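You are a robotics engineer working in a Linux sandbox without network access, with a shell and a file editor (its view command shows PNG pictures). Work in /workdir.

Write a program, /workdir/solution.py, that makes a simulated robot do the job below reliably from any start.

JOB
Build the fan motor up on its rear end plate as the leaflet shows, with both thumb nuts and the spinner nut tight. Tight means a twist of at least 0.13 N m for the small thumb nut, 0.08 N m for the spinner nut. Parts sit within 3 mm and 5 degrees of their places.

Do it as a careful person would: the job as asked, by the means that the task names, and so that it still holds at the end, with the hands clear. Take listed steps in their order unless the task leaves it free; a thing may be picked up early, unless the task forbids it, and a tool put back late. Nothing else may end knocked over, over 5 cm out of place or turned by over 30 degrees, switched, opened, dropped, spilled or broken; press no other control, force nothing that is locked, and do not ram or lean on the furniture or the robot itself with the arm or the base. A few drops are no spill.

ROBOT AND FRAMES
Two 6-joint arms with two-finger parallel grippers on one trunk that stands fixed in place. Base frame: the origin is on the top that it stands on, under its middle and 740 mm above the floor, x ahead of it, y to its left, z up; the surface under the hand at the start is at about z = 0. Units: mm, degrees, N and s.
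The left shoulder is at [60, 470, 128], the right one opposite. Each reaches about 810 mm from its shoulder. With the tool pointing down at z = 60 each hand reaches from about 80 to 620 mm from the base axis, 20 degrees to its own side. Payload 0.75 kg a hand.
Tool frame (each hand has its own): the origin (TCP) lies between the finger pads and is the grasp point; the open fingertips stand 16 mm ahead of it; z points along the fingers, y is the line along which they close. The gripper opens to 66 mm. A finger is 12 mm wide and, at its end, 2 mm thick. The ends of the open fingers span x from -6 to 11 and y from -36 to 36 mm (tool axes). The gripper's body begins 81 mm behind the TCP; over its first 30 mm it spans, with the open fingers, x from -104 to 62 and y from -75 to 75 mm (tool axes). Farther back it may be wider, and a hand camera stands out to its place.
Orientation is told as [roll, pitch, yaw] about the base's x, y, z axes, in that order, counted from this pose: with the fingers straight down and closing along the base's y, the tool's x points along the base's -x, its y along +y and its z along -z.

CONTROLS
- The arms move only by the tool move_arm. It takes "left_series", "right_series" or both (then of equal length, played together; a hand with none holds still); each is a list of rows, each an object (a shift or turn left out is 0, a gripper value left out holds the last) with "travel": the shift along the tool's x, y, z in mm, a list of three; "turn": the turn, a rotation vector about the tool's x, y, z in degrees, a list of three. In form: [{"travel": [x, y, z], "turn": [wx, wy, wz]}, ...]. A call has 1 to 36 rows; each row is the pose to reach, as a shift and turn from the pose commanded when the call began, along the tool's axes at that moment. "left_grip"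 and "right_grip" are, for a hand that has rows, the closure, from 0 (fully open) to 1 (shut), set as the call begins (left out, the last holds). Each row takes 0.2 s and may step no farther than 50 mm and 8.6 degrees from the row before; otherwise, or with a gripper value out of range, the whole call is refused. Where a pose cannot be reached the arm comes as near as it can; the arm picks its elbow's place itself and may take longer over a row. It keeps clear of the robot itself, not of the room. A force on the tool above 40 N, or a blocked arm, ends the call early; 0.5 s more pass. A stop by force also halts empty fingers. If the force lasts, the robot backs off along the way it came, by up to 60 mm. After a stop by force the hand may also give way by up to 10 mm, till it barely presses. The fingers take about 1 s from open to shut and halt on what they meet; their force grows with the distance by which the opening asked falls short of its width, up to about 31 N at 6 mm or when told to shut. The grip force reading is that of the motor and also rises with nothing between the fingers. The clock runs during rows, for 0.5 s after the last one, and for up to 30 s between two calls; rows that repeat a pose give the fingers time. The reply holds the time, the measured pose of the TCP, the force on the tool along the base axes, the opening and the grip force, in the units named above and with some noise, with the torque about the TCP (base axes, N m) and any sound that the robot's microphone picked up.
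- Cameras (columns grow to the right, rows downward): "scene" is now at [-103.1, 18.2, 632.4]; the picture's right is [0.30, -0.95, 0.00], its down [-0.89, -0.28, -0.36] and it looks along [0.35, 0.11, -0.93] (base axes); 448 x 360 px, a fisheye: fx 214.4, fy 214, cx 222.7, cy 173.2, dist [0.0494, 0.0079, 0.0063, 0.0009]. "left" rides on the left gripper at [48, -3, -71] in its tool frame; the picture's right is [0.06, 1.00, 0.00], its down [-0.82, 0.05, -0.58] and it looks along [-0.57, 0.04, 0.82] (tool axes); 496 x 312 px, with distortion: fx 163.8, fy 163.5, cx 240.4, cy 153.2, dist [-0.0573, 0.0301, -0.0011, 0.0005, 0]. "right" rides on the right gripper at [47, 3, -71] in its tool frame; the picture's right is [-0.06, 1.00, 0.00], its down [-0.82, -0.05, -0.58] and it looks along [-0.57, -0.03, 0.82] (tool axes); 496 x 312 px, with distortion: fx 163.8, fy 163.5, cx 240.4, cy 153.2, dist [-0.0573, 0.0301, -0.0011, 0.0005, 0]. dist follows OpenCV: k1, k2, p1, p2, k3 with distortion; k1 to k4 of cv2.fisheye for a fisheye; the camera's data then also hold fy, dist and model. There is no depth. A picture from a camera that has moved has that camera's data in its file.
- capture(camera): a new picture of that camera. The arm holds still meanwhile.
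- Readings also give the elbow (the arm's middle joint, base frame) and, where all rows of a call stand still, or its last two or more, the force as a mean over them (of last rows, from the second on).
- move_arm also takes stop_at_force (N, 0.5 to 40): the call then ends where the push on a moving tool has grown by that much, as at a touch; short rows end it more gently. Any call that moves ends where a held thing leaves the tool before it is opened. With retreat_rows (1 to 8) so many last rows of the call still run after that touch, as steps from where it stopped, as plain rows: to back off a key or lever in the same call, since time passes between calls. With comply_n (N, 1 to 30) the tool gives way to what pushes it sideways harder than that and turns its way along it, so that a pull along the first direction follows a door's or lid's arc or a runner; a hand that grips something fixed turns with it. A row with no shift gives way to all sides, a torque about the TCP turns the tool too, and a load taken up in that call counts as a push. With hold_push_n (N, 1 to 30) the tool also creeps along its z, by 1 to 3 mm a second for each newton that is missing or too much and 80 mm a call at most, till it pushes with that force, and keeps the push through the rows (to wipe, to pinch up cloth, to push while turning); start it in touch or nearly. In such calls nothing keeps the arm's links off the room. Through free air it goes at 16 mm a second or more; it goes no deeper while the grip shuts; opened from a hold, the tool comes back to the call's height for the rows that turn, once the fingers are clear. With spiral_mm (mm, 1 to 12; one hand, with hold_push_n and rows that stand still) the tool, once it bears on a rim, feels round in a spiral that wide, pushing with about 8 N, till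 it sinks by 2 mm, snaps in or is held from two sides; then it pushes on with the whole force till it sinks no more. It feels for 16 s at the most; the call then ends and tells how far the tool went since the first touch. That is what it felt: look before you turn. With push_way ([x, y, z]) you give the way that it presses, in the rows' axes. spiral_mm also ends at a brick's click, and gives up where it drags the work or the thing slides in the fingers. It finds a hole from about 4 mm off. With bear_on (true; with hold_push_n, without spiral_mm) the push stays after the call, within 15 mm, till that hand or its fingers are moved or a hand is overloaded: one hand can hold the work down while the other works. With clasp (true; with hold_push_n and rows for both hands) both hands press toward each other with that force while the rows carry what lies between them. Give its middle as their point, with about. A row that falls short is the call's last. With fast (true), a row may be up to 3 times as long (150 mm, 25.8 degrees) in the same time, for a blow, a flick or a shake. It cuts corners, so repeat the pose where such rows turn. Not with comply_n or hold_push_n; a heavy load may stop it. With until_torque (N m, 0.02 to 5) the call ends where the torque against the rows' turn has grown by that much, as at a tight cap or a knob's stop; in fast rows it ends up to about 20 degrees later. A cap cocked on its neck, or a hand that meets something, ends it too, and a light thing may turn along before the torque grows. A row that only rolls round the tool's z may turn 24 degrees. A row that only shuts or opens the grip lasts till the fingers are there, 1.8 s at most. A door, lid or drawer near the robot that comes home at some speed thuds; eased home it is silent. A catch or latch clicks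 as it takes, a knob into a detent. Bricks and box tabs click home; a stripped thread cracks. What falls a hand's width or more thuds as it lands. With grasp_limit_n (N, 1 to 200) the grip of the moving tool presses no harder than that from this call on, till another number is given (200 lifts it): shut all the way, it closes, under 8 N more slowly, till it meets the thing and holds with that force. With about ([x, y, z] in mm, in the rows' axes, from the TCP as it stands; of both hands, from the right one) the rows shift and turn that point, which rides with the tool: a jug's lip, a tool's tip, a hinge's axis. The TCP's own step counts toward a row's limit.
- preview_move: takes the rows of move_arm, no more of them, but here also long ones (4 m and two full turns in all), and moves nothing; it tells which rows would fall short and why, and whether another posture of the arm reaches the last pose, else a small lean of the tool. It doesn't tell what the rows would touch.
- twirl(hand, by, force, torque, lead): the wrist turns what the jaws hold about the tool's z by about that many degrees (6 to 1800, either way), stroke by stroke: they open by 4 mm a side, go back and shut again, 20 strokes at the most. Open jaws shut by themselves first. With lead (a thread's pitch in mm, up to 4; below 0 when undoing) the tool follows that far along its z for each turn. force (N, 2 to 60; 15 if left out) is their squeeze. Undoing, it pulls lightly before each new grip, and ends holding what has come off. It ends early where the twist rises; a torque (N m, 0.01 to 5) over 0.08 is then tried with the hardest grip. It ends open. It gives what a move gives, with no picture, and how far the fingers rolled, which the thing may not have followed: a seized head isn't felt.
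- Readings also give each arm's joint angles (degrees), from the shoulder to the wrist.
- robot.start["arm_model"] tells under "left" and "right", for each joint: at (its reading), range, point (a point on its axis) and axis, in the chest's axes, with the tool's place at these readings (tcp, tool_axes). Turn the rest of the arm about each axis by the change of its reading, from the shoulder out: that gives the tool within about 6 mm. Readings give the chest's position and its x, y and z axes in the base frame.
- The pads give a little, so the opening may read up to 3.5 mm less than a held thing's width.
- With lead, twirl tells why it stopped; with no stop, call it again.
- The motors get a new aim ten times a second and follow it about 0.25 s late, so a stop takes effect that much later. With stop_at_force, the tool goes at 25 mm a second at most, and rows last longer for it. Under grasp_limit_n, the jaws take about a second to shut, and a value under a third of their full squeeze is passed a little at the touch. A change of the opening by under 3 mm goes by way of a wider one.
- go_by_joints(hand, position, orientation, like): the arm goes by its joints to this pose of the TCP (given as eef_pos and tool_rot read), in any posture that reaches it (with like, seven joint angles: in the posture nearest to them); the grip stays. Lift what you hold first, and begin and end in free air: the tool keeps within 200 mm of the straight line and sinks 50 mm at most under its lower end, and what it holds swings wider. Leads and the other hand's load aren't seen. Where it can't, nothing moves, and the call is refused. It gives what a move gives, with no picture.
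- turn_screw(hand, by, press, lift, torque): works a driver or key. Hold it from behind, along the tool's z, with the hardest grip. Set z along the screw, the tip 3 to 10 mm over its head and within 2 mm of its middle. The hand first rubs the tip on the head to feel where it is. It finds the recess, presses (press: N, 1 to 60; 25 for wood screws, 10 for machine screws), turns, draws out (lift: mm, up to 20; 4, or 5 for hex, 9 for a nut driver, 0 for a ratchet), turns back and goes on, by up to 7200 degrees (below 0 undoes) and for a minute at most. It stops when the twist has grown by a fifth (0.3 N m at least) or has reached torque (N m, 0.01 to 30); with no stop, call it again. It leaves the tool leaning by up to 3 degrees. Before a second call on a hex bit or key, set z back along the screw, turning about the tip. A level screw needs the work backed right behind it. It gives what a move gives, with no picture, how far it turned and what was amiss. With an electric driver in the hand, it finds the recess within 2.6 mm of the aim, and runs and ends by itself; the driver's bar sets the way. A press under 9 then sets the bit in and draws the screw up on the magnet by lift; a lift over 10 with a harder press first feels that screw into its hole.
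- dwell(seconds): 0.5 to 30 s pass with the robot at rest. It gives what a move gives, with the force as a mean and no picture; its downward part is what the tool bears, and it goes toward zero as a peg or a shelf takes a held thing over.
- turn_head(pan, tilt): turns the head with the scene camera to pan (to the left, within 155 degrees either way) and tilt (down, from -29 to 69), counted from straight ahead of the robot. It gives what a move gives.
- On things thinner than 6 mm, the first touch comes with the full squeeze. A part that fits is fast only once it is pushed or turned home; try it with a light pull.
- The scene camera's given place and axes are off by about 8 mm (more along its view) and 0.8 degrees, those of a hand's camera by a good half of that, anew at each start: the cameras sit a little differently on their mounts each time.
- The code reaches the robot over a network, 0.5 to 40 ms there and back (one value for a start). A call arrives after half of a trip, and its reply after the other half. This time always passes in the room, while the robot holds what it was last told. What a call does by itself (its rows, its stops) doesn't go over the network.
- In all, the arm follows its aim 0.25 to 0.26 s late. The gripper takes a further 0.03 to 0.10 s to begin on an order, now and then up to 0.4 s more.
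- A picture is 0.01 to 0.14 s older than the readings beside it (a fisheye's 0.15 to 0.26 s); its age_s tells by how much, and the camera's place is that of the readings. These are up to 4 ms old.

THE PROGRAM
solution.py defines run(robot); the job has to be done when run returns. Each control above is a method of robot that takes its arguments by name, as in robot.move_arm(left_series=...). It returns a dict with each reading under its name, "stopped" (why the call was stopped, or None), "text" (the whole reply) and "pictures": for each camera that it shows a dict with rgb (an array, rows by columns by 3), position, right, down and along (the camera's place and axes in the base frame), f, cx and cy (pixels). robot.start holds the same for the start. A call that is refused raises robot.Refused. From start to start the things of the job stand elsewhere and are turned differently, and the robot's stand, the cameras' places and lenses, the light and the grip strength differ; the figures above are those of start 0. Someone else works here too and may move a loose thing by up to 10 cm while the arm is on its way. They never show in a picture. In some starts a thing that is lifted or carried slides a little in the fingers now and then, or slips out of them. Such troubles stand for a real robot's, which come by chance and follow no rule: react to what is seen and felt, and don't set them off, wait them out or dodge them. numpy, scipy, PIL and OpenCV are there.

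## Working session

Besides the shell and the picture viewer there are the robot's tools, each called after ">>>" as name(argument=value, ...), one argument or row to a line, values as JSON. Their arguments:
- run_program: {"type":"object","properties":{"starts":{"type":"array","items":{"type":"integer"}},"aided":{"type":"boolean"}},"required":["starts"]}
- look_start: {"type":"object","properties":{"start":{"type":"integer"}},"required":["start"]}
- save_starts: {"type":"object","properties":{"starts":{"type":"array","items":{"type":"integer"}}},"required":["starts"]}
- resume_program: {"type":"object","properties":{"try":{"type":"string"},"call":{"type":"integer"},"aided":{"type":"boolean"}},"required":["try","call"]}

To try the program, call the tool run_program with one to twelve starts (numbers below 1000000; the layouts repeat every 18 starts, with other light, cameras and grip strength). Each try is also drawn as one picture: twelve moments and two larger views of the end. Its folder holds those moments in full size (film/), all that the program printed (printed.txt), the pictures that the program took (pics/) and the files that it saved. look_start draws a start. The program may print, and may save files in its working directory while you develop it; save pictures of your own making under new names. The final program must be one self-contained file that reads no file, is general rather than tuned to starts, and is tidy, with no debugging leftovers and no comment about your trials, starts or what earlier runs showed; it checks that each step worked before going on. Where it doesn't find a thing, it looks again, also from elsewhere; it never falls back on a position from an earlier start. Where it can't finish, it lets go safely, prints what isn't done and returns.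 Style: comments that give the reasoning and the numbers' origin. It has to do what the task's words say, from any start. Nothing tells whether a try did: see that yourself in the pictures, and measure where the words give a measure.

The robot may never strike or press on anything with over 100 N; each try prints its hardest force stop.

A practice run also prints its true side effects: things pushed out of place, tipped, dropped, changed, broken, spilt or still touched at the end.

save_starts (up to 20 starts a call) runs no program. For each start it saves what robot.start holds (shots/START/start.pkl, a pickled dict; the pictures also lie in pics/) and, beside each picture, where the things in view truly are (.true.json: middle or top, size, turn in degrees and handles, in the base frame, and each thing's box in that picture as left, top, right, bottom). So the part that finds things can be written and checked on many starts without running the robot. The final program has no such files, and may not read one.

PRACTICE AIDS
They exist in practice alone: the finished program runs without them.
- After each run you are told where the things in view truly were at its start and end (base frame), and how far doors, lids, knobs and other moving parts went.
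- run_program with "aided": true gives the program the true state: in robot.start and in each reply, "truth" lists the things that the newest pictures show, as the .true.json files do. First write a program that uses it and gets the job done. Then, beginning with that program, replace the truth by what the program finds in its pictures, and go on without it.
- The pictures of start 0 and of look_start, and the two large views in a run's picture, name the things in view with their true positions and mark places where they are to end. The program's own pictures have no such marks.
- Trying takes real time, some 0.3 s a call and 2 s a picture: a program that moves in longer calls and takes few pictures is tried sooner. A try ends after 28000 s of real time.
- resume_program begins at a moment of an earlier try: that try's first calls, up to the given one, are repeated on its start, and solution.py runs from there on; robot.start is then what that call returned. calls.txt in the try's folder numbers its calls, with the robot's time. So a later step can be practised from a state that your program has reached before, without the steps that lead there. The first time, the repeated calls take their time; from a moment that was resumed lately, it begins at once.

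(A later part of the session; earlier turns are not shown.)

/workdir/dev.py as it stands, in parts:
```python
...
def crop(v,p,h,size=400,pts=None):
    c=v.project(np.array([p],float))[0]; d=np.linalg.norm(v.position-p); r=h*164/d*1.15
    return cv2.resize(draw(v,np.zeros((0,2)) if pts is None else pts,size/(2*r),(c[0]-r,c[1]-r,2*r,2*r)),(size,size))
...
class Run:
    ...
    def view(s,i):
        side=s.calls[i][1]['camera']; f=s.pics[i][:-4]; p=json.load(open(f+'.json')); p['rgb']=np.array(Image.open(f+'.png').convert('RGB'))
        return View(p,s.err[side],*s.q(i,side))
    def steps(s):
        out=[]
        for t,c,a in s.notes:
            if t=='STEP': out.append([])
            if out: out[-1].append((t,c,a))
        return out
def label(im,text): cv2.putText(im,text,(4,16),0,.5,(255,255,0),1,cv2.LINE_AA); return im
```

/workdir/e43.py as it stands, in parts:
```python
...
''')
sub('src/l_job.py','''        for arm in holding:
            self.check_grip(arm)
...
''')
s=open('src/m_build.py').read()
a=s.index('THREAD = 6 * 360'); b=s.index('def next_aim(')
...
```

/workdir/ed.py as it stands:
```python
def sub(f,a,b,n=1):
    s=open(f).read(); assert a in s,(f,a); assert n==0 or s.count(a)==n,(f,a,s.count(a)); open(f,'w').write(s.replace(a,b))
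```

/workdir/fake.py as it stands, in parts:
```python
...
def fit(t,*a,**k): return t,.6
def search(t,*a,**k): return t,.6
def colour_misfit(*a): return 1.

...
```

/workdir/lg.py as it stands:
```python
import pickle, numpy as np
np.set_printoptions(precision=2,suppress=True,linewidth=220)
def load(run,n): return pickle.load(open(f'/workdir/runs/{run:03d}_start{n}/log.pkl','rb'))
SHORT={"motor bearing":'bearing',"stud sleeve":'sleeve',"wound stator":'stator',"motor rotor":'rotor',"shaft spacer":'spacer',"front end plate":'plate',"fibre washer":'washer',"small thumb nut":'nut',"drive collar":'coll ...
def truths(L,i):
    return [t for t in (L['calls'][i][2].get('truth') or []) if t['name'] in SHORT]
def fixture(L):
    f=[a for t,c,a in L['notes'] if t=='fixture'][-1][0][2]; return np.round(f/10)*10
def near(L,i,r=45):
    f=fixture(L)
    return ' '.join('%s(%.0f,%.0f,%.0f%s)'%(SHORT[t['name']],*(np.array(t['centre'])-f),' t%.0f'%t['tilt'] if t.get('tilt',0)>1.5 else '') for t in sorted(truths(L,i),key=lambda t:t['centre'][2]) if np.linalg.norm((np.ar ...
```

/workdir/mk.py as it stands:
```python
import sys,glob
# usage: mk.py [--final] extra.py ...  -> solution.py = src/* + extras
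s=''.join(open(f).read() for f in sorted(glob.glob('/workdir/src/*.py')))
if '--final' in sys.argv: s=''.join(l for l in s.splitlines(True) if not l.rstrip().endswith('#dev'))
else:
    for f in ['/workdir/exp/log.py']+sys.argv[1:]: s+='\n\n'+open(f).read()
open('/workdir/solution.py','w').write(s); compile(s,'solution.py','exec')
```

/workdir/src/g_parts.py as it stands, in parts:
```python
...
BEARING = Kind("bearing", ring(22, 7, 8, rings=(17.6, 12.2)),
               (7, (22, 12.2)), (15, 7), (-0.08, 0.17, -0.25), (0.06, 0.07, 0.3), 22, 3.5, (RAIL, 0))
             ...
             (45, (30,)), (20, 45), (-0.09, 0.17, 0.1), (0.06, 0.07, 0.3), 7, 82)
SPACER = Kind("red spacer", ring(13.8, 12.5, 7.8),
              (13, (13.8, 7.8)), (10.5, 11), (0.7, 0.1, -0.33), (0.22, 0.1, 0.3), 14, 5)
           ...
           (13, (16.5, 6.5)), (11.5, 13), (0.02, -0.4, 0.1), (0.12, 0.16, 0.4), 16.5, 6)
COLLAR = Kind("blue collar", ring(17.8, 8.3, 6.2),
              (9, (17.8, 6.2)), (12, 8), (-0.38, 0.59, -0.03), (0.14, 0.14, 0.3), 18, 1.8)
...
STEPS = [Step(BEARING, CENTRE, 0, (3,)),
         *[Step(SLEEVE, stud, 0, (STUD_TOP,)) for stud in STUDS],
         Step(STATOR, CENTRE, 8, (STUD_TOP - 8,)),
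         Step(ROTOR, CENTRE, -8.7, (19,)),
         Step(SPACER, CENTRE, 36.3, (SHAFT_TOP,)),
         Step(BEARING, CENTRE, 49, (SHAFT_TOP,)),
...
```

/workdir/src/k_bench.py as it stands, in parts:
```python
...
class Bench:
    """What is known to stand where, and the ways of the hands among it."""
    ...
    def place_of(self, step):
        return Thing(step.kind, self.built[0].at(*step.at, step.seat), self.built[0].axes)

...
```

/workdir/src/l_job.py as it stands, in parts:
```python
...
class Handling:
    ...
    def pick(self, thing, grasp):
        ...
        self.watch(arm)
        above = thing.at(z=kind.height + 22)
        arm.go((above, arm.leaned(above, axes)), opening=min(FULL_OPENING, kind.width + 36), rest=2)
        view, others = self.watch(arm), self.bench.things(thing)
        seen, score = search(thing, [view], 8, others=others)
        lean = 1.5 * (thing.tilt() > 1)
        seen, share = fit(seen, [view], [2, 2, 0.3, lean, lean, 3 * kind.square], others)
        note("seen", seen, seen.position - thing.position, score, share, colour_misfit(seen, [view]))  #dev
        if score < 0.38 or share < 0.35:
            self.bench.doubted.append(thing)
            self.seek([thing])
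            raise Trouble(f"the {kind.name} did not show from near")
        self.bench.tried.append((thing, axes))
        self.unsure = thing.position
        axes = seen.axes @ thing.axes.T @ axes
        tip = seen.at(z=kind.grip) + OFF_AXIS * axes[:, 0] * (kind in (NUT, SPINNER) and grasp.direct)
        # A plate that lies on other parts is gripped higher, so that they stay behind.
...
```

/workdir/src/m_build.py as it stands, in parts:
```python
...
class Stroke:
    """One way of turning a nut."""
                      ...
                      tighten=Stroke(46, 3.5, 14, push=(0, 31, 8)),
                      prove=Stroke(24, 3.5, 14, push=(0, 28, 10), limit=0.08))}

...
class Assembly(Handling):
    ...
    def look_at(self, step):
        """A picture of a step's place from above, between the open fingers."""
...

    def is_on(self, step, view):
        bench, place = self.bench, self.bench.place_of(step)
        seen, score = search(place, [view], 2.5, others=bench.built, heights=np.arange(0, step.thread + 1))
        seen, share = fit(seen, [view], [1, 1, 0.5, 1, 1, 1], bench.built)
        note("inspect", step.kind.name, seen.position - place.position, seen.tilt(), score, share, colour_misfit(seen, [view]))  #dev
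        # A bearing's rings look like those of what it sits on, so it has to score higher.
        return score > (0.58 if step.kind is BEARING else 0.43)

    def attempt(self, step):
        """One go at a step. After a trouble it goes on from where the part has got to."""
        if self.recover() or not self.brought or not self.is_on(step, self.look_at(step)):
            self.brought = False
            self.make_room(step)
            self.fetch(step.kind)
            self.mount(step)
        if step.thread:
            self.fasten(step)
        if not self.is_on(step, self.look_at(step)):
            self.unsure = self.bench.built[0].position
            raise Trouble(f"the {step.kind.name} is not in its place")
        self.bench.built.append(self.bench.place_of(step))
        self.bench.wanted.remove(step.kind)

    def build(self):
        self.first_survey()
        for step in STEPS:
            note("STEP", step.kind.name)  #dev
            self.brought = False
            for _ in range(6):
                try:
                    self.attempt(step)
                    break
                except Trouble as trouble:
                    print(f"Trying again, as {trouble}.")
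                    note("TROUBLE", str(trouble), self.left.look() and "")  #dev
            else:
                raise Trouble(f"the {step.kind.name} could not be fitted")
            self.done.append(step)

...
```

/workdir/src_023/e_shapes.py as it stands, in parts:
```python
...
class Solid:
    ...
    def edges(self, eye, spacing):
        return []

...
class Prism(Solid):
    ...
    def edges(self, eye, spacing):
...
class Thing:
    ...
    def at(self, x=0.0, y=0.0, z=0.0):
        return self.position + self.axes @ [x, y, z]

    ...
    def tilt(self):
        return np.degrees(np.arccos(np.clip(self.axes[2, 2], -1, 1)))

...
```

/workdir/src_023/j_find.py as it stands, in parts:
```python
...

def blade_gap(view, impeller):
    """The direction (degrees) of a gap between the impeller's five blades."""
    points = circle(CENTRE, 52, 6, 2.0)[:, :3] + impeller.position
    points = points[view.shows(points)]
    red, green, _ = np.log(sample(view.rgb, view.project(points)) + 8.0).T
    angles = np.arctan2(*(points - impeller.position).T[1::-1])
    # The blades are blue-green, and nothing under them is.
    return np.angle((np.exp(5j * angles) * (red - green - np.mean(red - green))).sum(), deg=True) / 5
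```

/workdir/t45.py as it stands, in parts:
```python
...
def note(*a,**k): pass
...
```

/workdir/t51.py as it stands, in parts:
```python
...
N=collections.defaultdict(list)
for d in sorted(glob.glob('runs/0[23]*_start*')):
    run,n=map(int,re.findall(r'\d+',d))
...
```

```bash
cd /workdir && cat > t52.py <<'E'
from dev import *
ims=[]
for run,n,i in [(28,3,7),(30,17,2),(28,4,11),(31,6,2),(31,37,7),(31,50,11),(31,50,1),(31,45,8)]:
    R=Run(run,n); st=R.steps(); b=Bench(); b.built=[R.fix]
    for k in range(i): b.built.append(b.place_of(STEPS[k]))
    place=b.place_of(STEPS[i])
    c=[c for t,c,a in st[i] if t=='inspect'][0]; v=R.view(c)
    seen,score=search(place,[v],2.5,others=b.built)
    pts=seen.edges(v,b.built)[0]
    ims.append(label(crop(v,place.at(z=6),24,300,pts[::2]),'%d/%d s%d %.2f'%(run,n,i,score)))
Image.fromarray(np.vstack([np.hstack(ims[:4]),np.hstack(ims[4:])])).save('v.png')
E
python t52.py; cat src/e_shapes.py | sed -n 1,160p
```

```text
# -------------------------------------------------------------------- shapes

def circle(centre, radius, height, spacing):
    """Points round a level circle, with their tangents."""
    angles = np.linspace(0, 2 * np.pi, max(8, int(2 * np.pi * radius / spacing)), endpoint=False)
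    c, s, level = np.cos(angles), np.sin(angles), np.zeros(len(angles))
    return np.c_[centre[0] + radius * c, centre[1] + radius * s, level + height, -s, c, level]


def line(a, b, spacing):
    """Points along a straight line, with their tangents."""
    a, b = np.array(a, float), np.array(b, float)
    length = np.linalg.norm(b - a)
    count = max(1, int(length / spacing))
    return np.c_[a + (b - a) * (np.arange(count)[:, None] + 0.5) / count, np.tile((b - a) / length, (count, 1))]


class Solid:
    """A convex body, bounded by planes, with upright round holes (x, y, diameter) through it."""

    def __init__(self, normals, offsets, holes=()):
        self.normals, self.offsets, self.holes = normals, offsets, holes

    def blocks(self, eye, points):
        """Which points this body hides from the eye. It counts 0.4 mm smaller, so that its own surface shows."""
        ways = points - eye
        room, rate = self.offsets - 0.4 - self.normals @ eye, ways @ self.normals.T
        with np.errstate(divide="ignore", invalid="ignore"):
            crossing = room / rate
        enter = np.where(rate < 0, crossing, 0).max(1).clip(0, 1)
        leave = np.where(rate >= 0, crossing, 1).min(1).clip(0, 1)
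        blocked = enter < leave
        for *centre, diameter in self.holes:
            off = [np.linalg.norm(eye[:2] + t[:, None] * ways[:, :2] - centre, axis=1) for t in (enter, leave)]
            blocked &= np.maximum(*off) > diameter / 2 + 0.4
        return blocked

    def edges(self, eye, spacing):
        return []

    def frame(self):
        """Edges and side lines, as seen from far off."""
        return self.edges(np.array([1e3, 0, 0]), 4.0) + self.edges(np.array([0, 1e3, 0]), 4.0)


def hull(points):
    planes = np.unique(ConvexHull(points).equations.round(4), axis=0)
    return planes[:, :3], -planes[:, 3]


class Prism(Solid):
    """An upright cylinder, or, given a corner radius, a rounded box. Rings are circles that show on its top."""

    def __init__(self, width, bottom, top, at=(0, 0), holes=(), rings=(), corner=None, length=None):
        self.bottom, self.top, self.at, self.rings = bottom, top, np.array(at, float), rings
        self.corner = width / 2 if corner is None else corner
        self.flats = np.array([width, length or width]) / 2 - self.corner
        sides = circle((0, 0), 1, 0, 2 * np.pi / 24.5)[:, :3]
        offsets = abs(sides[:, :2]) @ self.flats + self.corner + sides[:, :2] @ self.at
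        super().__init__(np.vstack([sides, UP, -UP]), np.r_[offsets, top, -bottom], holes)

    def edges(self, eye, spacing):
        found = [circle(self.at, ring / 2, self.top, spacing) for ring in self.rings]
        for height in (self.top, self.bottom):
            rim = circle(self.at, self.corner, height, spacing)
            rim[:, :2] += np.sign(rim[:, :2] - self.at + 1e-6) * self.flats
            found += [rim] + [circle(hole, hole[2] / 2, height, spacing) for hole in self.holes]
            if self.flats.any():
                (x, y), r = self.flats, self.corner
                shift = np.r_[self.at, height]
                found += [line(shift + [s * (x + r), -y, 0], shift + [s * (x + r), y, 0], spacing) for s in (-1, 1)]
                found += [line(shift + [-x, s * (y + r), 0], shift + [x, s * (y + r), 0], spacing) for s in (-1, 1)]
        away = eye[:2] - self.at
        distance = np.linalg.norm(away)
        if not self.flats.any() and distance > self.corner:
            # The outline of a cylinder's side: where the lines of sight graze it.
            steep = np.hypot(distance, eye[2] - self.top) / distance
            for sign in (-1, 1):
                angle = np.arctan2(away[1], away[0]) + sign * np.arccos(self.corner / distance)
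                x, y = self.at + self.corner * np.array([np.cos(angle), np.sin(angle)])
                found.append(line((x, y, self.bottom), (x, y, self.top), spacing * steep))
        return found


class Blades(Prism):
    """The disc that fan blades sweep: it hides things and is in the way, but has no edges to be seen."""

    def edges(self, eye, spacing):
        return []

    def frame(self):
        return [circle(self.at, self.corner * part, z, 4.0) for part in (1, 0.75, 0.5) for z in (self.bottom, self.top)]


class Dome(Solid):
    """The upper half of an upright spheroid."""

    def __init__(self, width, bottom, top):
        self.top = top
        self.radii, self.centre = np.array([width / 2, width / 2, top - bottom]), bottom * UP
        rings = [circle((0, 0), np.cos(tilt), np.sin(tilt), 0.4)[:, :3] for tilt in (0, 0.4, 0.8, 1.2)]
        super().__init__(*hull(np.vstack(rings + [UP]) * self.radii + self.centre))

    def edges(self, eye, spacing):
        # Scaled to a unit ball, its outline is the circle where the lines of sight graze it.
        eye = (eye - self.centre) / self.radii
        distance = np.linalg.norm(eye)
        axes = Rotation.align_vectors(eye, UP)[0].as_matrix()
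        outline = circle((0, 0), np.sqrt(1 - distance**-2), 1 / distance, spacing / self.radii[0])
        points, tangents = outline[:, :3] @ axes.T, outline[:, 3:] @ axes.T
        return [np.c_[points * self.radii + self.centre, tangents * self.radii / self.radii[0]][points[:, 2] > 0]]


class Thing:
    """A thing of some kind at a place: the middle of its foot, and its axes."""

    def __init__(self, kind, position, axes=None):
        self.kind, self.shape, self.position = kind, kind.shape, np.array(position, float)
        self.axes = np.eye(3) if axes is None else axes

    def within(self, origin, axes):
        """The thing as told in another frame."""
        return Thing(self.kind, (self.position - origin) @ axes, axes.T @ self.axes)

    def out_of(self, origin, axes):
        """The thing, so far told in another frame, as told in the base frame."""
        return Thing(self.kind, origin + axes @ self.position, axes @ self.axes)

    def cloud(self):
        """Points on its surface, about 5 mm apart."""
        return np.vstack([edge for solid in self.shape for edge in solid.frame()])[:, :3] @ self.axes.T + self.position

    def at(self, x=0.0, y=0.0, z=0.0):
        return self.position + self.axes @ [x, y, z]

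    def yaw(self):
        return np.degrees(np.arctan2(self.axes[1, 0], self.axes[0, 0]))

    def tilt(self):
        return np.degrees(np.arccos(np.clip(self.axes[2, 2], -1, 1)))

    def hides(self, eye, points):
        eye, points = (eye - self.position) @ self.axes, (points - self.position) @ self.axes
        return np.any([solid.blocks(eye, points) for solid in self.shape], axis=0)

    def edges(self, view, others=()):
        """The points of its edges that a view shows, about 1.5 pixels apart, with their tangents."""
        eye = (view.position - self.position) @ self.axes
        spacing = 1.5 * np.linalg.norm(eye) / view.matrix[0, 0]
        found = np.vstack([edge for solid in self.shape for edge in solid.edges(eye, spacing)])
        points, tangents = found[:, :3] @ self.axes.T + self.position, found[:, 3:] @ self.axes.T
        shown = view.shows(points)
        for thing in (self, *others):
            if shown.any():
                shown[shown] = ~thing.hides(view.position, points[shown])
        return points[shown], tangents[shown]
```

View /workdir/v.png

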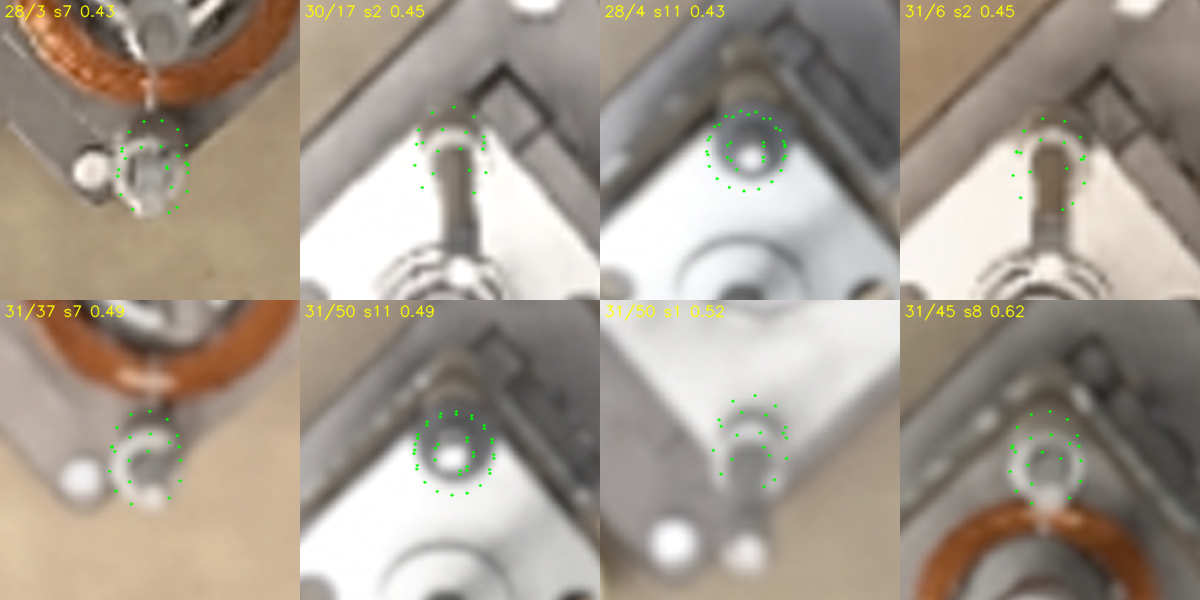

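```bash
cd /workdir && cat > t53.py <<'E'
from lg import *
import glob,re,collections
W={'bearing':22,'sleeve':12,'stator':58,'rotor':7,'red spacer':14,'front end plate':58,'washer':14.5,'thumb nut':16.5,'blue collar':18,'impeller':28,'spinner nut':23.5}
O=collections.defaultdict(list); F=[]; M=collections.defaultdict(list); T=collections.Counter(); A=[]
for d in sorted(glob.glob('runs/0[23]*_start*')):
    run,n=map(int,re.findall(r'\d+',d))
    if run<28: continue
    try: L=load(run,n)
    except Exception: continue
    first=True; k=0
    for t,c,a in L['notes']:
        if t=='STEP': k=0
        if t=='pick': name=a[0][1]
        if t=='shut': O[name].append(round(a[1]-W[name],1))
        if t=='fixture' and len(a)>1: F.append(round(float(a[1]),2))
        if t=='found' and first:
            first=False
            for th,m in a[0]: M[th[1]].append(round(float(m),2))
        if t=='TROUBLE':
            T[re.sub(r'\d+','',a[0])[:70]]+=1; k+=1
            if k>=3: A.append((run,n,k))
for k,v in O.items(): v.sort(); print(k,len(v),v[:3],v[len(v)//2],v[-3:])
print(sorted(F))
for k,v in M.items(): v.sort(); print(k,len(v),v[:6],v[len(v)//2])
for k,v in T.most_common(): print(v,k)
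print(A)
E
python t53.py; cat src/j_find.py src/k_bench.py
```

```text
front end plate 53 [-1.3, -1.2, -1.2] -0.8 [-0.5, -0.5, -0.4]
bearing 60 [-1.5, -1.5, -1.4] -1.1 [-0.8, -0.8, -0.8]
sleeve 132 [-1.5, -1.5, -1.5] -1.1 [-0.8, -0.8, -0.7]
stator 40 [-0.7, -0.5, -0.5] -0.2 [0.1, 0.1, 0.1]
rotor 42 [-0.5, -0.5, -0.5] -0.2 [0.0, 0.0, 0.1]
red spacer 35 [-1.5, -1.5, -1.3] -1.1 [-0.9, -0.9, -0.7]
washer 59 [-1.0, -0.9, -0.8] -0.5 [-0.3, -0.3, -0.2]
thumb nut 86 [-1.0, -1.0, -1.0] -0.6 [-0.3, -0.3, -0.1]
blue collar 40 [-17.9, -1.5, -1.4] -1.1 [-0.9, -0.9, -0.7]
impeller 53 [0.4, 0.5, 0.5] 0.8 [1.0, 1.0, 1.3]
spinner nut 45 [-1.0, -1.0, -1.0] -0.7 [-0.4, -0.4, -0.4]
[0.69, 0.7, 0.71, 0.71, 0.71, 0.71, 0.72, 0.72, 0.73, 0.73, 0.73, 0.74, 0.74, 0.74, 0.74, 0.74, 0.74, 0.75, 0.75, 0.75, 0.75, 0.75, 0.75, 0.75, 0.75, 0.76, 0.76, 0.76, 0.77, 0.78]
stator 30 [0.45, 0.46, 0.48, 0.5, 0.5, 0.5] 0.53
impeller 30 [0.54, 0.57, 0.58, 0.61, 0.61, 0.65] 0.85
rotor 30 [0.38, 0.41, 0.43, 0.44, 0.44, 0.46] 0.51
front end plate 30 [0.73, 0.74, 0.74, 0.74, 0.75, 0.76] 0.8
thumb nut 58 [0.4, 0.4, 0.4, 0.45, 0.45, 0.46] 0.7
spinner nut 30 [0.49, 0.67, 0.68, 0.68, 0.69, 0.72] 0.78
blue collar 30 [0.67, 0.67, 0.68, 0.7, 0.7, 0.71] 0.8
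sleeve 120 [0.33, 0.4, 0.49, 0.49, 0.51, 0.51] 0.68
washer 57 [0.28, 0.32, 0.33, 0.36, 0.37, 0.39] 0.68
bearing 60 [0.36, 0.41, 0.42, 0.43, 0.45, 0.46] 0.55
red spacer 30 [0.36, 0.38, 0.38, 0.44, 0.46, 0.48] 0.58
14 W the spinner nut is not between the fingers
7 stopped in row  (left hand): the held thing left the tool; the command
6 the thumb nut is not between the fingers
5 a sleeve was not where it had been
4 the front end plate has slipped out of the fingers
4 no rotor is to be seen
2 a stator was not where it had been
2 the thumb nut has slipped out of the fingers
1 the bearing has slipped out of the fingers
1 a front end plate was not where it had been
1 the spinner nut would not go into its place
1 the left hand fell short of its pose
1 the thumb nut did not show from near
1 the fingers did not close on the blue collar as they should
1 the blue collar would not go into its place
1 the rotor would not go into its place
1 a rotor was not where it had been
1 a thumb nut was not where it had been
1 a red spacer was not where it had been
1 stopped in row  (right hand): the held thing left the tool; the comman
1 the sleeve has slipped out of the fingers
[(29, 8, 3), (29, 8, 4), (29, 8, 5), (29, 8, 6), (30, 15, 3), (30, 15, 4), (30, 16, 3), (30, 16, 4), (30, 16, 5), (30, 16, 6), (30, 8, 3), (30, 8, 4), (30, 8, 5), (30, 8, 6), (31, 6, 3), (31, 6, 4)]


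# ------------------------------------------------------------ finding things

CELL = 1.25         # mm for each cell of a map of the table


class Patch:
    """A rectangle of the table, as a grid of cells, and what a set of views shows of it."""

    def __init__(self, views, low, high):
        self.views, self.low = views, np.array(low, float)
        self.size = np.int32(np.ceil((np.array(high) - low) / CELL / 8)) * 8
        self._edges = {}

    def place(self, cells):
        return self.low + np.array(cells) * CELL

    def flattened(self, view, height):
        """The view's picture laid on a level: its cells, their colours, and how finely the view shows each."""
        reach = 1.3 * (view.position[2] - height)
        first, last = (np.int32(np.clip((view.position[:2] + way * reach - self.low) / CELL / 8, 0, self.size // 8)) * 8
                       for way in (-1, 1))
        if (last - first).min() < 16:
            return None
        xs, ys = (self.low[i] + (np.arange(first[i], last[i], 4) + 1.5) * CELL for i in (0, 1))
        points = np.stack(np.broadcast_arrays(xs[:, None], ys, height), axis=-1)
        pixels = cv2.resize(np.float32(view.project(points)), None, fx=4, fy=4)
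        ranges = np.linalg.norm(points - view.position, axis=-1)
        fineness = (view.position[2] - height) * view.matrix[0, 0] / ranges**2 * (ranges < 1.6 * reach / 1.3)
        free = cv2.erode(cv2.remap(view.free(), pixels, None, cv2.INTER_NEAREST), np.ones((5, 5), np.uint8))
        return ((slice(first[0], last[0]), slice(first[1], last[1])),
                cv2.remap(np.float32(view.rgb), pixels, None, cv2.INTER_CUBIC),
                cv2.resize(np.float32(fineness), None, fx=4, fy=4) * (free > 0))

    def edges(self, height):
        """Edges that the views agree on at a level, as complex numbers: their size tells how clear an
        edge is (up to 1), their angle is twice that of its normal."""
        if height not in self._edges:
            total, weights = np.zeros(self.size, np.complex64), np.full(self.size, 0.02, np.float32)
            for cells, rgb, fineness in filter(None, (self.flattened(view, height) for view in self.views)):
                gx, gy = (cv2.Scharr(rgb, -1, *order, scale=1 / 32) for order in ((0, 1), (1, 0)))
                mean = np.full((1, 3), 1 / 3, np.float32)
                edge = cv2.transform(gx * gx - gy * gy, mean) + 2j * cv2.transform(gx * gy, mean)
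                contrast = np.sqrt(abs(edge)) + 1e-3
                total[cells] += edge / (contrast * (contrast + 6 * CELL * fineness)) * fineness**3
                weights[cells] += fineness**3
            self._edges[height] = total / weights
        return self._edges[height]

    def rings(self, height, diameters, count):
        """The places where these concentric circles fit best at a level, with their scores."""
        half = int(max(diameters) / 2 / CELL) + 3
        offsets = (np.arange(-half, half + 1)[:, None] + 1j * np.arange(-half, half + 1)) * CELL
        band = sum(np.exp(-((abs(offsets) - diameter / 2) / 0.8)**2) / diameter**0.5 for diameter in diameters)
        kernel, edges = band / band.sum() * np.exp(2j * np.angle(offsets)), self.edges(height)
        score = sum(cv2.filter2D(np.ascontiguousarray(part(edges)), -1, np.float32(part(kernel)))
                    for part in (np.real, np.imag))
        peaks = np.argwhere((score == cv2.dilate(score, np.ones((9, 9), np.uint8))) & (score > 0.05))
        peaks = peaks[np.argsort(-score[tuple(peaks.T)])[:count]]
        return [(self.place(peak), score[tuple(peak)]) for peak in peaks]


def nearest_views(views, thing, count):
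    """The views that show the thing's top from nearest."""
    rim = circle(CENTRE, 12, thing.kind.rings[0], 10.0)[:, :3] @ thing.axes.T + thing.position
    showing = [view for view in views if view.shows(rim).all()]
    return sorted(showing, key=lambda view: np.linalg.norm(view.position - rim[0]))[:count]


def colour_misfit(thing, views):
    """How many of its kind's spreads the thing's colour is off."""
    diameter, height = thing.kind.paint
    points = circle(CENTRE, diameter / 2, height, 2.0)[:, :3] @ thing.axes.T + thing.position
    # 8 grey levels are added, so that the grain in dark things does not make a colour.
    red, green, blue = np.median([np.log((sample(view.rgb, view.project(points)).mean(0) + 8) / (view.table_colour() + 8))
                                  for view in views], axis=0)
    colour = np.array([red - green, blue - green, (red + green + blue) / 3])
    return np.linalg.norm((colour - thing.kind.colour) / thing.kind.colour_spread)


def covers(thing, points, margin=0.0):
    """Whether points lie over or under the thing."""
    local = (np.asarray(points)[..., :2] - thing.position[:2]) @ thing.axes[:2, :2]
    return np.any([(local @ solid.normals[:-2, :2].T < solid.offsets[:-2] + margin).all(-1)
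                   for solid in thing.shape if isinstance(solid, Prism)], axis=0)


def settle_on_edges(thing, views, others):
    """Fits a thing that is known to within a few millimetres. Returns it with the share of edges found."""
    kind, lean = thing.kind, 0
    if kind.square:
        thing = search(thing, views[:3], 2, [(0, 0, yaw) for yaw in range(0, 90, 6)], others)[0]
    if kind is PLATE:
        # It is wide and flat, and may lie aslant on other things.
        leans = [(x, y, 0) for x in range(-21, 22, 7) for y in range(-21, 22, 7) if np.hypot(x, y) < 23]
        thing, lean = search(thing, views[:4], 3, leans, others, range(-6, 7, 2))[0], 4
    if kind.square or kind is FIXTURE:
        yaws = (0, 90) if kind.square else range(-6, 7, 2)
        thing = fit(thing, views, [2, 2, 1.5, lean, lean, 4], others, reaches=(2, 1.5))[0]
        thing = search(thing, views, 1, [(0, 0, yaw) for yaw in yaws], others)[0]
    return fit(thing, views, [2, 2, 1.5, lean, lean, 3], others, reaches=(1.5, 1, 1))


def levelled(thing):
    """A part put exactly level at the height of what it lies on, unless it lies aslant or on other parts."""
    foot = min(thing.kind.feet, key=lambda foot: abs(foot - thing.position[2]))
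    if thing.kind is PLATE and (thing.tilt() > 2.5 or foot > min(PLATE.feet)):
        return thing
    return Thing(thing.kind, (*thing.position[:2], foot), about_z(thing.yaw()))


def sightings(patch, kind, others):
    """Things of a kind that a patch may show, clear of the others, each with its merit."""
    level, diameters = kind.rings
    for foot in kind.feet:
        for place, _ in patch.rings(foot + level, diameters, 6 if kind.large else 30):
            thing = Thing(kind, (*place, foot))
            if any(covers(other, place) for other in others):
                continue
            views = nearest_views(patch.views, thing, 6)
            if len(views) >= 2 and colour_misfit(thing, views) < 3.6:
                near = [other for other in others if np.linalg.norm(other.position[:2] - place) < 110]
                thing, share = settle_on_edges(thing, views, near)
                # Real parts show half their edges or more; a colour one spread off weighs like 3 % of them.
                yield thing, share - 0.03 * colour_misfit(thing, views)**2


def alike(thing, other):
    return thing.kind is other.kind and np.linalg.norm(thing.position - other.position) < 4


def find(patch, wanted, known, fixed, doubted):
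    """The best matches for a list of kinds, from the patch or among the known things, with their merits.

    Doubted things are earlier matches that did not hold from near."""
    found = {}
    # Large things go first, since their holes and rims look like small rings.
    for group in [[kind] for kind in KINDS if kind.large] + [[kind for kind in KINDS if not kind.large]]:
        candidates = {thing: merit for thing, merit in known.items() if thing.kind in group}
        for kind in group:
            if sum(thing.kind is kind and merit > 0.5 for thing, merit in known.items()) < wanted.count(kind):
                for thing, merit in sightings(patch, kind, fixed + list(found)):
                    candidates[thing] = merit - 0.12 * sum(alike(thing, other) for other in doubted)
        for thing in sorted(candidates, key=candidates.get, reverse=True):
            if (candidates[thing] > 0.28 and not any(covers(other, thing.position, 2) for other in found)
                    and sum(other.kind is thing.kind for other in found) < wanted.count(thing.kind)):
                found[thing] = candidates[thing]
    return found


def across_rail(views, thing):
    """The direction (degrees) across the rail that a thing lies on, from the edges next to it."""
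    patch = Patch(views, thing.position[:2] - 20, thing.position[:2] + 20)
    distance = np.linalg.norm(patch.place(np.moveaxis(np.indices(patch.size), 0, -1)) - thing.position[:2], axis=-1)
    return np.angle(patch.edges(RAIL)[(distance > 9) & (distance < 17)].mean(), deg=True) / 2


# ------------------------------------------------------------------ planning

TABLE = np.array([[-40.0, -440.0], [620.0, 600.0]])     # the corners of what the hands can reach of it
WORK_YAW = -45.0        # against the rear plate: the fingers then open across the line of studs and shaft


def mid_table(tip):
    """The nearest point where the hand can turn, clear of the mast, the leaflet and the arms' feet."""
    return np.clip(tip, [200, -320, 0], [380, 320, 500])


def out_of_reach(places):
    """How far places lie beyond where the left hand, which builds the motor, grips with ease from above."""
    return np.linalg.norm(places - shoulder("left")[:2], axis=-1) - 550


@dataclass
class Grasp:
    arm: Arm
    axes: np.ndarray
    opening: float
    direct: bool        # whether the part can go onto the motor in this grip
    room: float
    merit: float


class Bench:
    """What is known to stand where, and the ways of the hands among it."""

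    def __init__(self):
        self.wanted = [step.kind for step in STEPS]     # the kinds that are still loose
        self.loose = {}                 # the parts found of them, with their merits
        self.built = []                 # the rear end plate and the parts on it
        self.tall = np.zeros((0, 3))    # spots on high things, such as the leaflets
        self.clutter = np.zeros((0, 2))     # edges of low things, such as the wooden rests
        self.doubted = []               # sightings that did not hold from near
        self.faint = []                 # parts that were taken for gone
        self.tried = []                 # parts, with the axes of the hand that went for them

    def place_of(self, step):
        return Thing(step.kind, self.built[0].at(*step.at, step.seat), self.built[0].axes)

    def things(self, without=None):
        return [thing for thing in self.built + list(self.loose) if thing is not without]

    def obstacles(self, without=None):
        return np.vstack([OWN_PARTS, self.tall] + [thing.cloud() for thing in self.things(without)])

    def note_tall(self, points):
        for thing in self.things():
            points = points[~covers(thing, points, 12)]
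        points = points[points[:, 2] > 30]
        # A spot with no neighbours is a mismatch.
        self.tall = points[KDTree(points).query_ball_point(points, 30, return_length=True) >= 3]

    def note_clutter(self, patch):
        # The table's grain stays under 0.3.
        edges = np.max([abs(patch.edges(level)) for level in (9, RAIL, 26)], axis=0)
        points = patch.place(np.argwhere(edges[::2, ::2] > 0.4) * 2)
        for thing in self.loose:
            points = points[~covers(thing, points, 10 if thing.kind.large else 6)]
        inside = ((self.clutter >= patch.low) & (self.clutter < patch.place(patch.size))).all(1)
        self.clutter = np.vstack([self.clutter[~inside], points])

    def missing(self, view):
        """The loose parts that a view should show well, and does not."""
        gone = []
        for thing in self.loose:
            if (np.linalg.norm(view.position - thing.position) < 320 and nearest_views([view], thing, 1)
                    and not any(alike(thing, other) for other in self.faint)):
                others = [other for other in self.things(thing) if np.linalg.norm(other.position - thing.position) < 200]
                # Parts that are there score 0.4 or more, the bare table 0.3 at most.
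                if (len(thing.edges(view, others)[0]) > 0.7 * len(thing.edges(view)[0])
                        and search(thing, [view], 5, others=others)[1] < 0.33):
                    gone.append(thing)
        return gone

    def carry_height(self, arm):
        """A height at which the fingertips, and what hangs below them, pass over all parts."""
        hang = arm.held.kind.grip + 0.3 * np.ptp(arm.held.cloud()[:, 0]) / 2 if arm.held else 0
        return max([170] + [thing.position[2] + thing.kind.height + 16 + hang for thing in self.things()])

    def room_at(self, arm, thing, axes, opening, obstacles):
        """How clear the hand stays as it comes to a part and grips it; None where it cannot get there."""
        tip, above = thing.at(z=thing.kind.grip), thing.at(z=thing.kind.height + 22)
        wrist, foot = (tip - axes[:, 2] * HAND)[:2], shoulder(arm.side)[:2]
        # The forearm, some 70 mm wide, must pass the mast, and the hand's body the low things.
        if (not arm.reaches(tip, axes) or np.linalg.norm(np.linspace(foot, wrist, 40), axis=1).min() < 78
                or (tip + BODY_CORNERS @ axes.T)[..., 2].min() < 32):
            return None
        high = np.r_[tip[:2], 180]
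        poses = [(tip, opening), (tip, thing.kind.width), (above, min(FULL_OPENING, thing.kind.width + 36))]
        poses += [(point, FULL_OPENING) for point in np.linspace(high, mid_table(high), 3)]
        return min(clearance(point, arm.leaned(point, axes), width, obstacles) for point, width in poses)

    def grasps(self, arm, thing, yaws, pitches, obstacles):
        kind = thing.kind
        obstacles = obstacles[np.linalg.norm(obstacles[:, :2] - thing.position[:2], axis=1) < 280]
        clutter = self.clutter[np.linalg.norm(self.clutter - thing.position[:2], axis=1) < 60] - thing.position[:2]
        for yaw in yaws:
            for pitch in pitches:
                axes = thing.axes @ tool_axes(yaw - thing.yaw(), pitch)
                for gap in (16, 9):
                    opening = min(FULL_OPENING, kind.width + gap)
                    room = self.room_at(arm, thing, axes, opening, obstacles)
                    if room is None:
                        break
                    along, across = abs(clutter @ about_z(yaw)[:2, :2]).T
                    under = ((along < 10) & (across > kind.width / 2) & (across < opening / 2 + 8)).sum()
                    lowest = thing.at(z=kind.grip)[2] - abs(axes[2, 1]) * opening / 2 - abs(axes[2, 0]) * 6
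                    direct = arm.side == "left" and pitch == 0
                    failures = sum(alike(thing, other) and abs(axes[:, 1] @ old[:, 1]) > 0.85 for other, old in self.tried)
                    # Room counts up to 9 mm; clutter under the fingers, a detour and an odd pose count against it.
                    merit = (min(room, 9) + 0.03 * room - 0.25 * under - 0.15 * abs(pitch) - 4 * (not direct) - 2 * (gap < 16)
                             + 2 * min(lowest, 0) - abs(arm.joints(thing.position, axes)[5]) / 120 - 3 * failures)
                    yield Grasp(arm, axes, opening, direct, room, merit)
                    if room > 7:
                        break

    def spots(self, thing, side):
        """Free places in this hand's reach. Those away from the motor and within the left hand's reach come first."""
        places = np.array([(x, y) for x in range(110, 430, 10) for y in range(-260, 400, 10)], float)
        reach = np.linalg.norm(places - shoulder(side)[:2], axis=1)
        # Nearer to the left shoulder than 285 mm, the left hand cannot take a tall part from above.
        places = places[(reach > 240) & (reach < 570) & (np.linalg.norm(places - shoulder("left")[:2], axis=1) > 285)]
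        radius = np.linalg.norm(thing.cloud()[:, :2] - thing.position[:2], axis=1).max()
        room = KDTree(np.vstack([self.obstacles(thing)[:, :2], self.clutter])).query(places)[0] - radius
        near = np.maximum(0, 150 - np.linalg.norm(places - self.built[0].position[:2], axis=1))
        merit = np.minimum(room, 40) - 0.3 * near - 0.02 * np.linalg.norm(places - thing.position[:2], axis=1)
        merit -= np.where(out_of_reach(places) > 0, 60 + out_of_reach(places), 0)
        return [places[i] for i in np.argsort(-merit) if room[i] > 4]
```

```bash
cd /workdir && cp -r src src_bak_1950 && cat ed.py && cat > e44.py <<'E'
from ed import sub
m='src/m_build.py'
sub(m,'''    def is_on(self, step, view):
        bench, place = self.bench, self.bench.place_of(step)
        seen, score = search(place, [view], 2.5, others=bench.built, heights=np.arange(0, step.thread + 1))
        seen, share = fit(seen, [view], [1, 1, 0.5, 1, 1, 1], bench.built)
        note("inspect", step.kind.name, seen.position - place.position, seen.tilt(), score, share, colour_misfit(seen, [view]))  #dev
        # A bearing's rings look like those of what it sits on, so it has to score higher.
        return score > (0.58 if step.kind is BEARING else 0.43)
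''','''    def is_on(self, step, felt=False):
        """Whether a step's part shows in its place, and not on the table.

        Grey on grey shows faintly, which will do if the part was felt to go down into its place."""
        bench = self.bench
        on_table = sum(thing.kind is step.kind and merit > 0.45 for thing, merit in bench.loose.items())
        if on_table >= bench.wanted.count(step.kind):
            return False
        view, place = self.look_at(step), bench.place_of(step)
        score = search(place, [view], 2.5, others=bench.built, heights=np.arange(0, step.thread + 1))[1]
        note("inspect", step.kind.name, np.zeros(3), 0, score, 0, 0)  #dev
        # A bearing's rings look like those of what it sits on, so it has to score higher.
        return score > (0.58 if step.kind is BEARING else 0.43) - 0.08 * felt
''')
sub(m,"not self.is_on(step, self.look_at(step)):\n            self.brought","not self.is_on(step):\n            self.brought")
sub(m,"if not self.is_on(step, self.look_at(step)):","if not self.is_on(step, felt=True):")
sub(m,"            for _ in range(6):\n                try:","            for _ in range(9):\n                try:")
sub(m,"prove=Stroke(24, 3.5, 14, push=(0, 28, 10), limit=0.08))}","prove=Stroke(40, 3.5, 14, push=(0, 31, 8), limit=0.08))}")
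sub('src/l_job.py',"if score < 0.38 or share < 0.35:","if score < 0.34 or share < 0.3:")
E
PYTHONPATH=/workdir python e44.py && cat src/d_calib.py src/i_room.py; cat fake2.py | head -80
```

```text
def sub(f,a,b,n=1):
    s=open(f).read(); assert a in s,(f,a); assert n==0 or s.count(a)==n,(f,a,s.count(a)); open(f,'w').write(s.replace(a,b))


# --------------------------------------------------------------- calibration

def feature_tracks(views):
    """Spots seen in three or more views. Each is a list of (number of the view, ray in its camera)."""
    sift = cv2.SIFT_create(contrastThreshold=0.015, enable_precise_upscale=True)
    rays, descriptors = [], []
    for view in views:
        keys, found = sift.detectAndCompute(cv2.cvtColor(view.rgb, cv2.COLOR_RGB2GRAY), view.free())
        small = [i for i, key in enumerate(keys) if key.size < 8]     # large ones shift with the perspective
        rays.append(view.local_rays([keys[i].pt for i in small]) if len(small) > 1 else None)
        descriptors.append(found[small] if len(small) > 1 else None)
    parent = {}

    def root(node):
        while parent.setdefault(node, node) != node:
            node = parent[node]
        return node

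    for i, one in enumerate(views):
        for j, other in enumerate(views[:i]):
            if rays[i] is None or rays[j] is None:
                continue
            pairs = np.array([(best.queryIdx, best.trainIdx)
                              for best, second in cv2.BFMatcher().knnMatch(descriptors[i], descriptors[j], k=2)
                              if best.distance < 0.7 * second.distance]).reshape(-1, 2).astype(int)
            a, b = rays[i][pairs[:, 0]], rays[j][pairs[:, 1]]
            # Two rays of one spot lie in a plane with the baseline, to within the readings' error.
            normal = np.cross(a @ one.axes.T, one.position - other.position)
            near = abs((normal * (b @ other.axes.T)).sum(1)) < 0.15 * np.linalg.norm(normal, axis=1)
            if near.sum() < 10:
                continue
            a, b, pairs = a[near], b[near], pairs[near]
            _, good = cv2.findEssentialMat(a[:, :2] / a[:, 2:], b[:, :2] / b[:, 2:], np.eye(3), cv2.RANSAC, 0.999, 0.004)
            if good is not None and good.sum() >= 9:
                for x, y in pairs[good[:, 0] > 0]:
                    parent[root((i, x))] = root((j, y))
    groups = {}
    for node in list(parent):
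        groups.setdefault(root(node), []).append(node)
    return [[(i, rays[i][k]) for i, k in g] for g in groups.values() if len(g) >= 3 and len(dict(g)) == len(g)]


def triangulate(origins, rays, spots, weights):
    """The point nearest to the rays of each spot."""
    across = (np.eye(3) - rays[:, :, None] * rays[:, None, :]) * weights[:, None, None]
    terms = np.concatenate([across.reshape(-1, 9), np.einsum("nij,nj->ni", across, origins)], axis=1)
    sums = np.stack([np.bincount(spots, column) for column in terms.T], axis=1)
    return np.linalg.solve(sums[:, :9].reshape(-1, 3, 3) + 1e-12 * np.eye(3), sums[:, 9:, None])[..., 0]


def finger_shift(views, errors):
    """How far the open fingers show from where they should, in the tool frame."""
    # In the median of many pictures the fingers stay and the background is gone.
    median = np.uint8(np.median([view.rgb for view in views], axis=0))
    view = View({**views[0].picture, "rgb": median}, errors, views[0].q, FULL_OPENING)
    view.position, view.axes = errors.mount()
    outline = np.vstack([line(a + 0.1 * (b - a), a + 0.85 * (b - a), 1.0)
                         for a, b in (NEAR_EDGE, FAR_EDGE, (FAR_EDGE[0], NEAR_EDGE[0] * [1, 0, 1]))])
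    outline[:, 1] += FULL_OPENING / 2
    outline = np.vstack([outline, outline * [1, -1, 1, 1, -1, 1]])
    points, tangents = outline[:, :3] + TIP, outline[:, 3:]
    normals = edge_pixels(view, points, tangents)[1]
    level, deep = np.arange(-2, 2.1, 0.5), np.arange(-8, 8.1, 0.5)
    shifts = np.array([(x, y, z) for x in level for y in level for z in deep])
    shift = shifts[edge_strength(view, view.project(points + shifts[:, None]), normals).sum(1).argmax()]
    for _ in range(4):
        pixels = view.project(points + shift)
        distance, strength = nearest_edges(view, pixels, normals, 1.0)
        slope = ((view.project(points + shift + 0.01 * np.eye(3)[:, None]) - pixels) * normals).sum(2).T / 0.01
        weight = np.sqrt(strength / (1 + (distance / 0.4)**2))
        shift = shift + np.linalg.lstsq(slope * weight[:, None], distance * weight, rcond=None)[0]
    return shift


class Calibration:
    """Finds both arms' errors from views with open fingers, by making the views agree on where spots are."""

    def __init__(self, views, errors):
        self.views, self.errors = views, errors
        self.tracks = feature_tracks(views)
        self.levels = [np.nan] * len(self.tracks)
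        self.expected, self.spread = np.zeros((2, len(Errors.SPREAD))), np.tile(Errors.SPREAD, (2, 1))
        self.adjust(8, 8, 4, 2, 1, 0.6)
        # The spots tell poorly how high a camera sits on its hand; the fingers in its picture tell it well.
        for row, (side, each) in enumerate(errors.items()):
            each.values[12] -= finger_shift([view for view in views if view.side == side], each)[2]
            self.expected[row, 12], self.spread[row, 12] = each.values[12], 0.05
        self.adjust(2, 0.6)

    def add_landmarks(self, things):
        """Parts that stand on the table are spots whose height is known."""
        for thing in things:
            top, track = thing.kind.rings[0], []
            for view in nearest_views(self.views, thing, 12):
                seen, share = fit(thing, [view], [2, 2, 0, 0, 0, 0], reaches=(1.5, 1, 1))
                ray = (seen.at(z=top) - view.position) @ view.axes
                if share > 0.45:
                    track.append((self.views.index(view), ray / np.linalg.norm(ray)))
            if len(track) >= 4:
                self.tracks.append(track)
                self.levels.append(min(thing.kind.feet, key=lambda foot: abs(foot - thing.position[2])) + top)
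        self.adjust(2, 1, 0.5, 0.4)

    def adjust(self, *tolerances):
        """One round for each tolerance (pixels); rays that miss by more count less."""
        seen_in = np.array([number for track in self.tracks for number, _ in track])
        local = np.array([ray for track in self.tracks for _, ray in track])
        spots = np.repeat(np.arange(len(self.tracks)), [len(track) for track in self.tracks])
        levels, spread = np.array(self.levels), self.spread.ravel()

        def misfit(values):
            trial = {side: Errors(side, v) for side, v in zip(self.errors, np.split(values, 2))}
            poses = [trial[view.side].camera(view.q) for view in self.views]
            origins = np.array([p for p, _ in poses])[seen_in]
            rays = np.einsum("nij,nj->ni", np.array([a for _, a in poses])[seen_in], local)
            points = triangulate(origins, rays, spots, weights)
            ways = points[spots] - origins
            ranges = np.linalg.norm(ways, axis=1)
            return np.cross(rays, ways) / ranges[:, None] * self.views[0].matrix[0, 0], ranges, points

        def residuals(values):
            off, _, points = misfit(values)
            return np.r_[(off * np.sqrt(trust)[:, None]).ravel() / tolerance, (values - self.expected.ravel()) / spread,
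                         np.arcsinh((points[:, 2] - levels)[~np.isnan(levels)] / tolerance)]

        values = np.concatenate([each.values for each in self.errors.values()])
        weights = np.ones(len(spots))
        for tolerance in tolerances:
            off, ranges, _ = misfit(values)
            trust = 1 / (1 + (off**2).sum(1) / tolerance**2)
            weights = trust * (200 / np.maximum(ranges, 100))**2
            values = least_squares(residuals, values, x_scale=spread, max_nfev=2).x
        for each, found in zip(self.errors.values(), np.split(values, 2)):
            each.values = found
        for view in self.views:
            view.place(self.errors[view.side])
        off, _, points = misfit(values)
        self.points = points[np.bincount(spots, np.linalg.norm(off, axis=1) > 0.8) == 0]


# ---------------------------------------------------------------- clearances

def box(x, y, z):
    return np.array([(a, b, c) for a in x for b in y for c in z], float)


# The hand's outline, counted from the middle between the fingertips. A finger (y from its pad) is
# measured from pictures; the body is as the robot's data give it.
FINGER = hull(np.array([(x, y, z) for xs, ys, z in [((-6, 6), (0, 2), 0.5), ((-18, 13), (3, 18), -35),
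                                                    ((-28, 26), (5, 28), -58), ((-28, 26), (5, 28), -96)]
                        for x in xs for y in ys], float))
BODY_CORNERS = np.array([box((-30, 26), (-76, 76), (-150, -88)), box((-108, 0), (-30, 30), (-160, -94)),
                         box((20, 66), (-15, 15), (-105, -88)), box((41, 66), (-15, 15), (-105, -70)),
                         box((-40, 40), (-40, 40), (-260, -120))])
BODY = [hull(corners) for corners in BODY_CORNERS]


def clearance(tip, axes, opening, cloud):
    """How near the hand comes to a cloud of points (below 0: it would hit one)."""
    local = (cloud - tip) @ axes
    local = local[(abs(local[:, :2]) < 150).all(1) & (local[:, 2] < 40)]
    if not len(local):
        return 40.0
    mirrored = np.c_[local[:, 0], abs(local[:, 1]) - opening / 2, local[:, 2]]
    return min(40.0, *[(points @ normals.T - offsets).max(1).min()
                       for points, (normals, offsets) in [(mirrored, FINGER)] + [(local, body) for body in BODY]])


def post(x, y, radius, top):
    return np.vstack([circle((x, y), radius, z, 10.0)[:, :3] for z in np.arange(top, 0, -15.0)])


# The robot's own mast and the feet of its arms.
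OWN_PARTS = np.vstack([post(0, 0, 60, 12), post(0, 0, 45, 45), post(0, 0, 30, 450)]
                      + [post(60, y, 110, 20) for y in (-470, 470)]
                      + [post(60, y, 60, 170) for y in (-470, 470)])
s=open('/workdir/fake.py').read().replace("R=Fake()","exec(open('/workdir/exp/'+sys.argv[2]).read()); STEP[0]=STEPS[12]; R=Fake()")
exec(s)
```

```bash
cd /workdir && head -c 900 runs/031_start6/calls.txt; echo; sed -n 600,610p runs/031_start6/calls.txt | cut -c1-300; cat runs/031_start6/printed.txt; ls runs/031_start6/pics | head -5; cat runs/031_start6/pics/$(ls runs/031_start6/pics | grep json | sed -n 30p) | head -c 700; df -h /workdir | tail -1; (timeout 400 python fake.py 3 2>&1 | tail -8)
```

```text
1 3.5 s move_arm
2 6.3 s move_arm
3 6.3 s capture
4 8.1 s move_arm
5 8.1 s capture
6 10.0 s move_arm
7 10.1 s capture
8 12.0 s move_arm
9 12.0 s capture
10 13.8 s move_arm
11 13.8 s capture
12 15.6 s move_arm
13 15.6 s capture
14 17.5 s move_arm
15 17.6 s capture
16 19.5 s move_arm
17 19.6 s capture
18 21.5 s move_arm
19 21.5 s capture
20 23.3 s move_arm
21 23.3 s capture
22 25.1 s move_arm
23 25.1 s capture
24 28.6 s move_arm
25 28.7 s capture
26 30.8 s move_arm
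27 30.8 s capture
28 32.6 s move_arm
29 32.6 s capture
30 34.6 s move_arm
31 34.6 s capture
32 36.7 s move_arm
33 36.8 s capture
34 40.3 s move_arm
35 40.4 s capture
36 46.1 s move_arm
37 50.2 s move_arm
38 50.3 s capture
39 52.2 s move_arm
40 52.2 s capture
41 54.2 s move_arm
42 54.2 s capture
43 56.2 s move_arm
44 56.2 s capture
45 61.2 s move_arm
46 63.9 s move_arm
47 63.9 s capture
48 65.9 s move_arm
49 65.9 s capture
50 67.
600 779.0 s move_arm
601 780.9 s move_arm
602 782.4 s move_arm
603 784.1 s move_arm
604 784.1 s capture
605 789.3 s move_arm
606 789.3 s capture
607 790.5 s move_arm
608 790.5 s capture
609 792.2 s move_arm
610 792.3 s capture
Trying again, as stopped in row 23 (left hand): the held thing left the tool; the commanded pose is now the measured one.
Trying again, as the front end plate has slipped out of the fingers.
Trying again, as stopped in row 7 (left hand): the held thing left the tool; the commanded pose is now the measured one.
Trying again, as the front end plate has slipped out of the fingers.
000_left.json
000_left.png
000_right.json
000_right.png
000_scene.json
{"position": [210.0, -300.4, 267.2], "right": [0.0559, 0.9982, 0.0204], "down": [0.6746, -0.0528, 0.7363], "along": [0.736, -0.0273, -0.6763], "f": 163.8, "cx": 240.4, "cy": 153.2, "fy": 163.5, "dist": [-0.0573, 0.0301, -0.0011, 0.0005, 0], "model": "radial", "age_s": 0.108}/dev/vda        252G  4.3G   77G   6% /
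Traceback (most recent call last):
  File "/workdir/fake.py", line 6, in <module>
    V,ERR,PTS=survey(n)
              ~~~~~~^^^
  File "<string>", line 38, in survey
FileNotFoundError: [Errno 2] No such file or directory: '/workdir/exp/cal3.pkl'
```

```bash
cd /workdir && (timeout 500 python fake.py 4 2>&1 | tail -6 | cut -c1-250); python mk.py --final && python -m pyflakes solution.py 2>&1 | head; grep -n "note(\|#dev" solution.py | head; wc solution.py; awk 'length>130' solution.py | wc -l
```

```text
The thumb nut could not be proved tight.
The thumb nut could not be proved tight.
4 time 1623 calls 1263 cpu 30 near: {('thumb nut', 'tug', 'left'): -0.8, ('spinner nut', 'tug', 'left'): -0.6, ('spinner nut', 'press', 'left'): -2.9} odd: {}
python3.13: No module named pyflakes
 1907 12529 99833 solution.py
0
```

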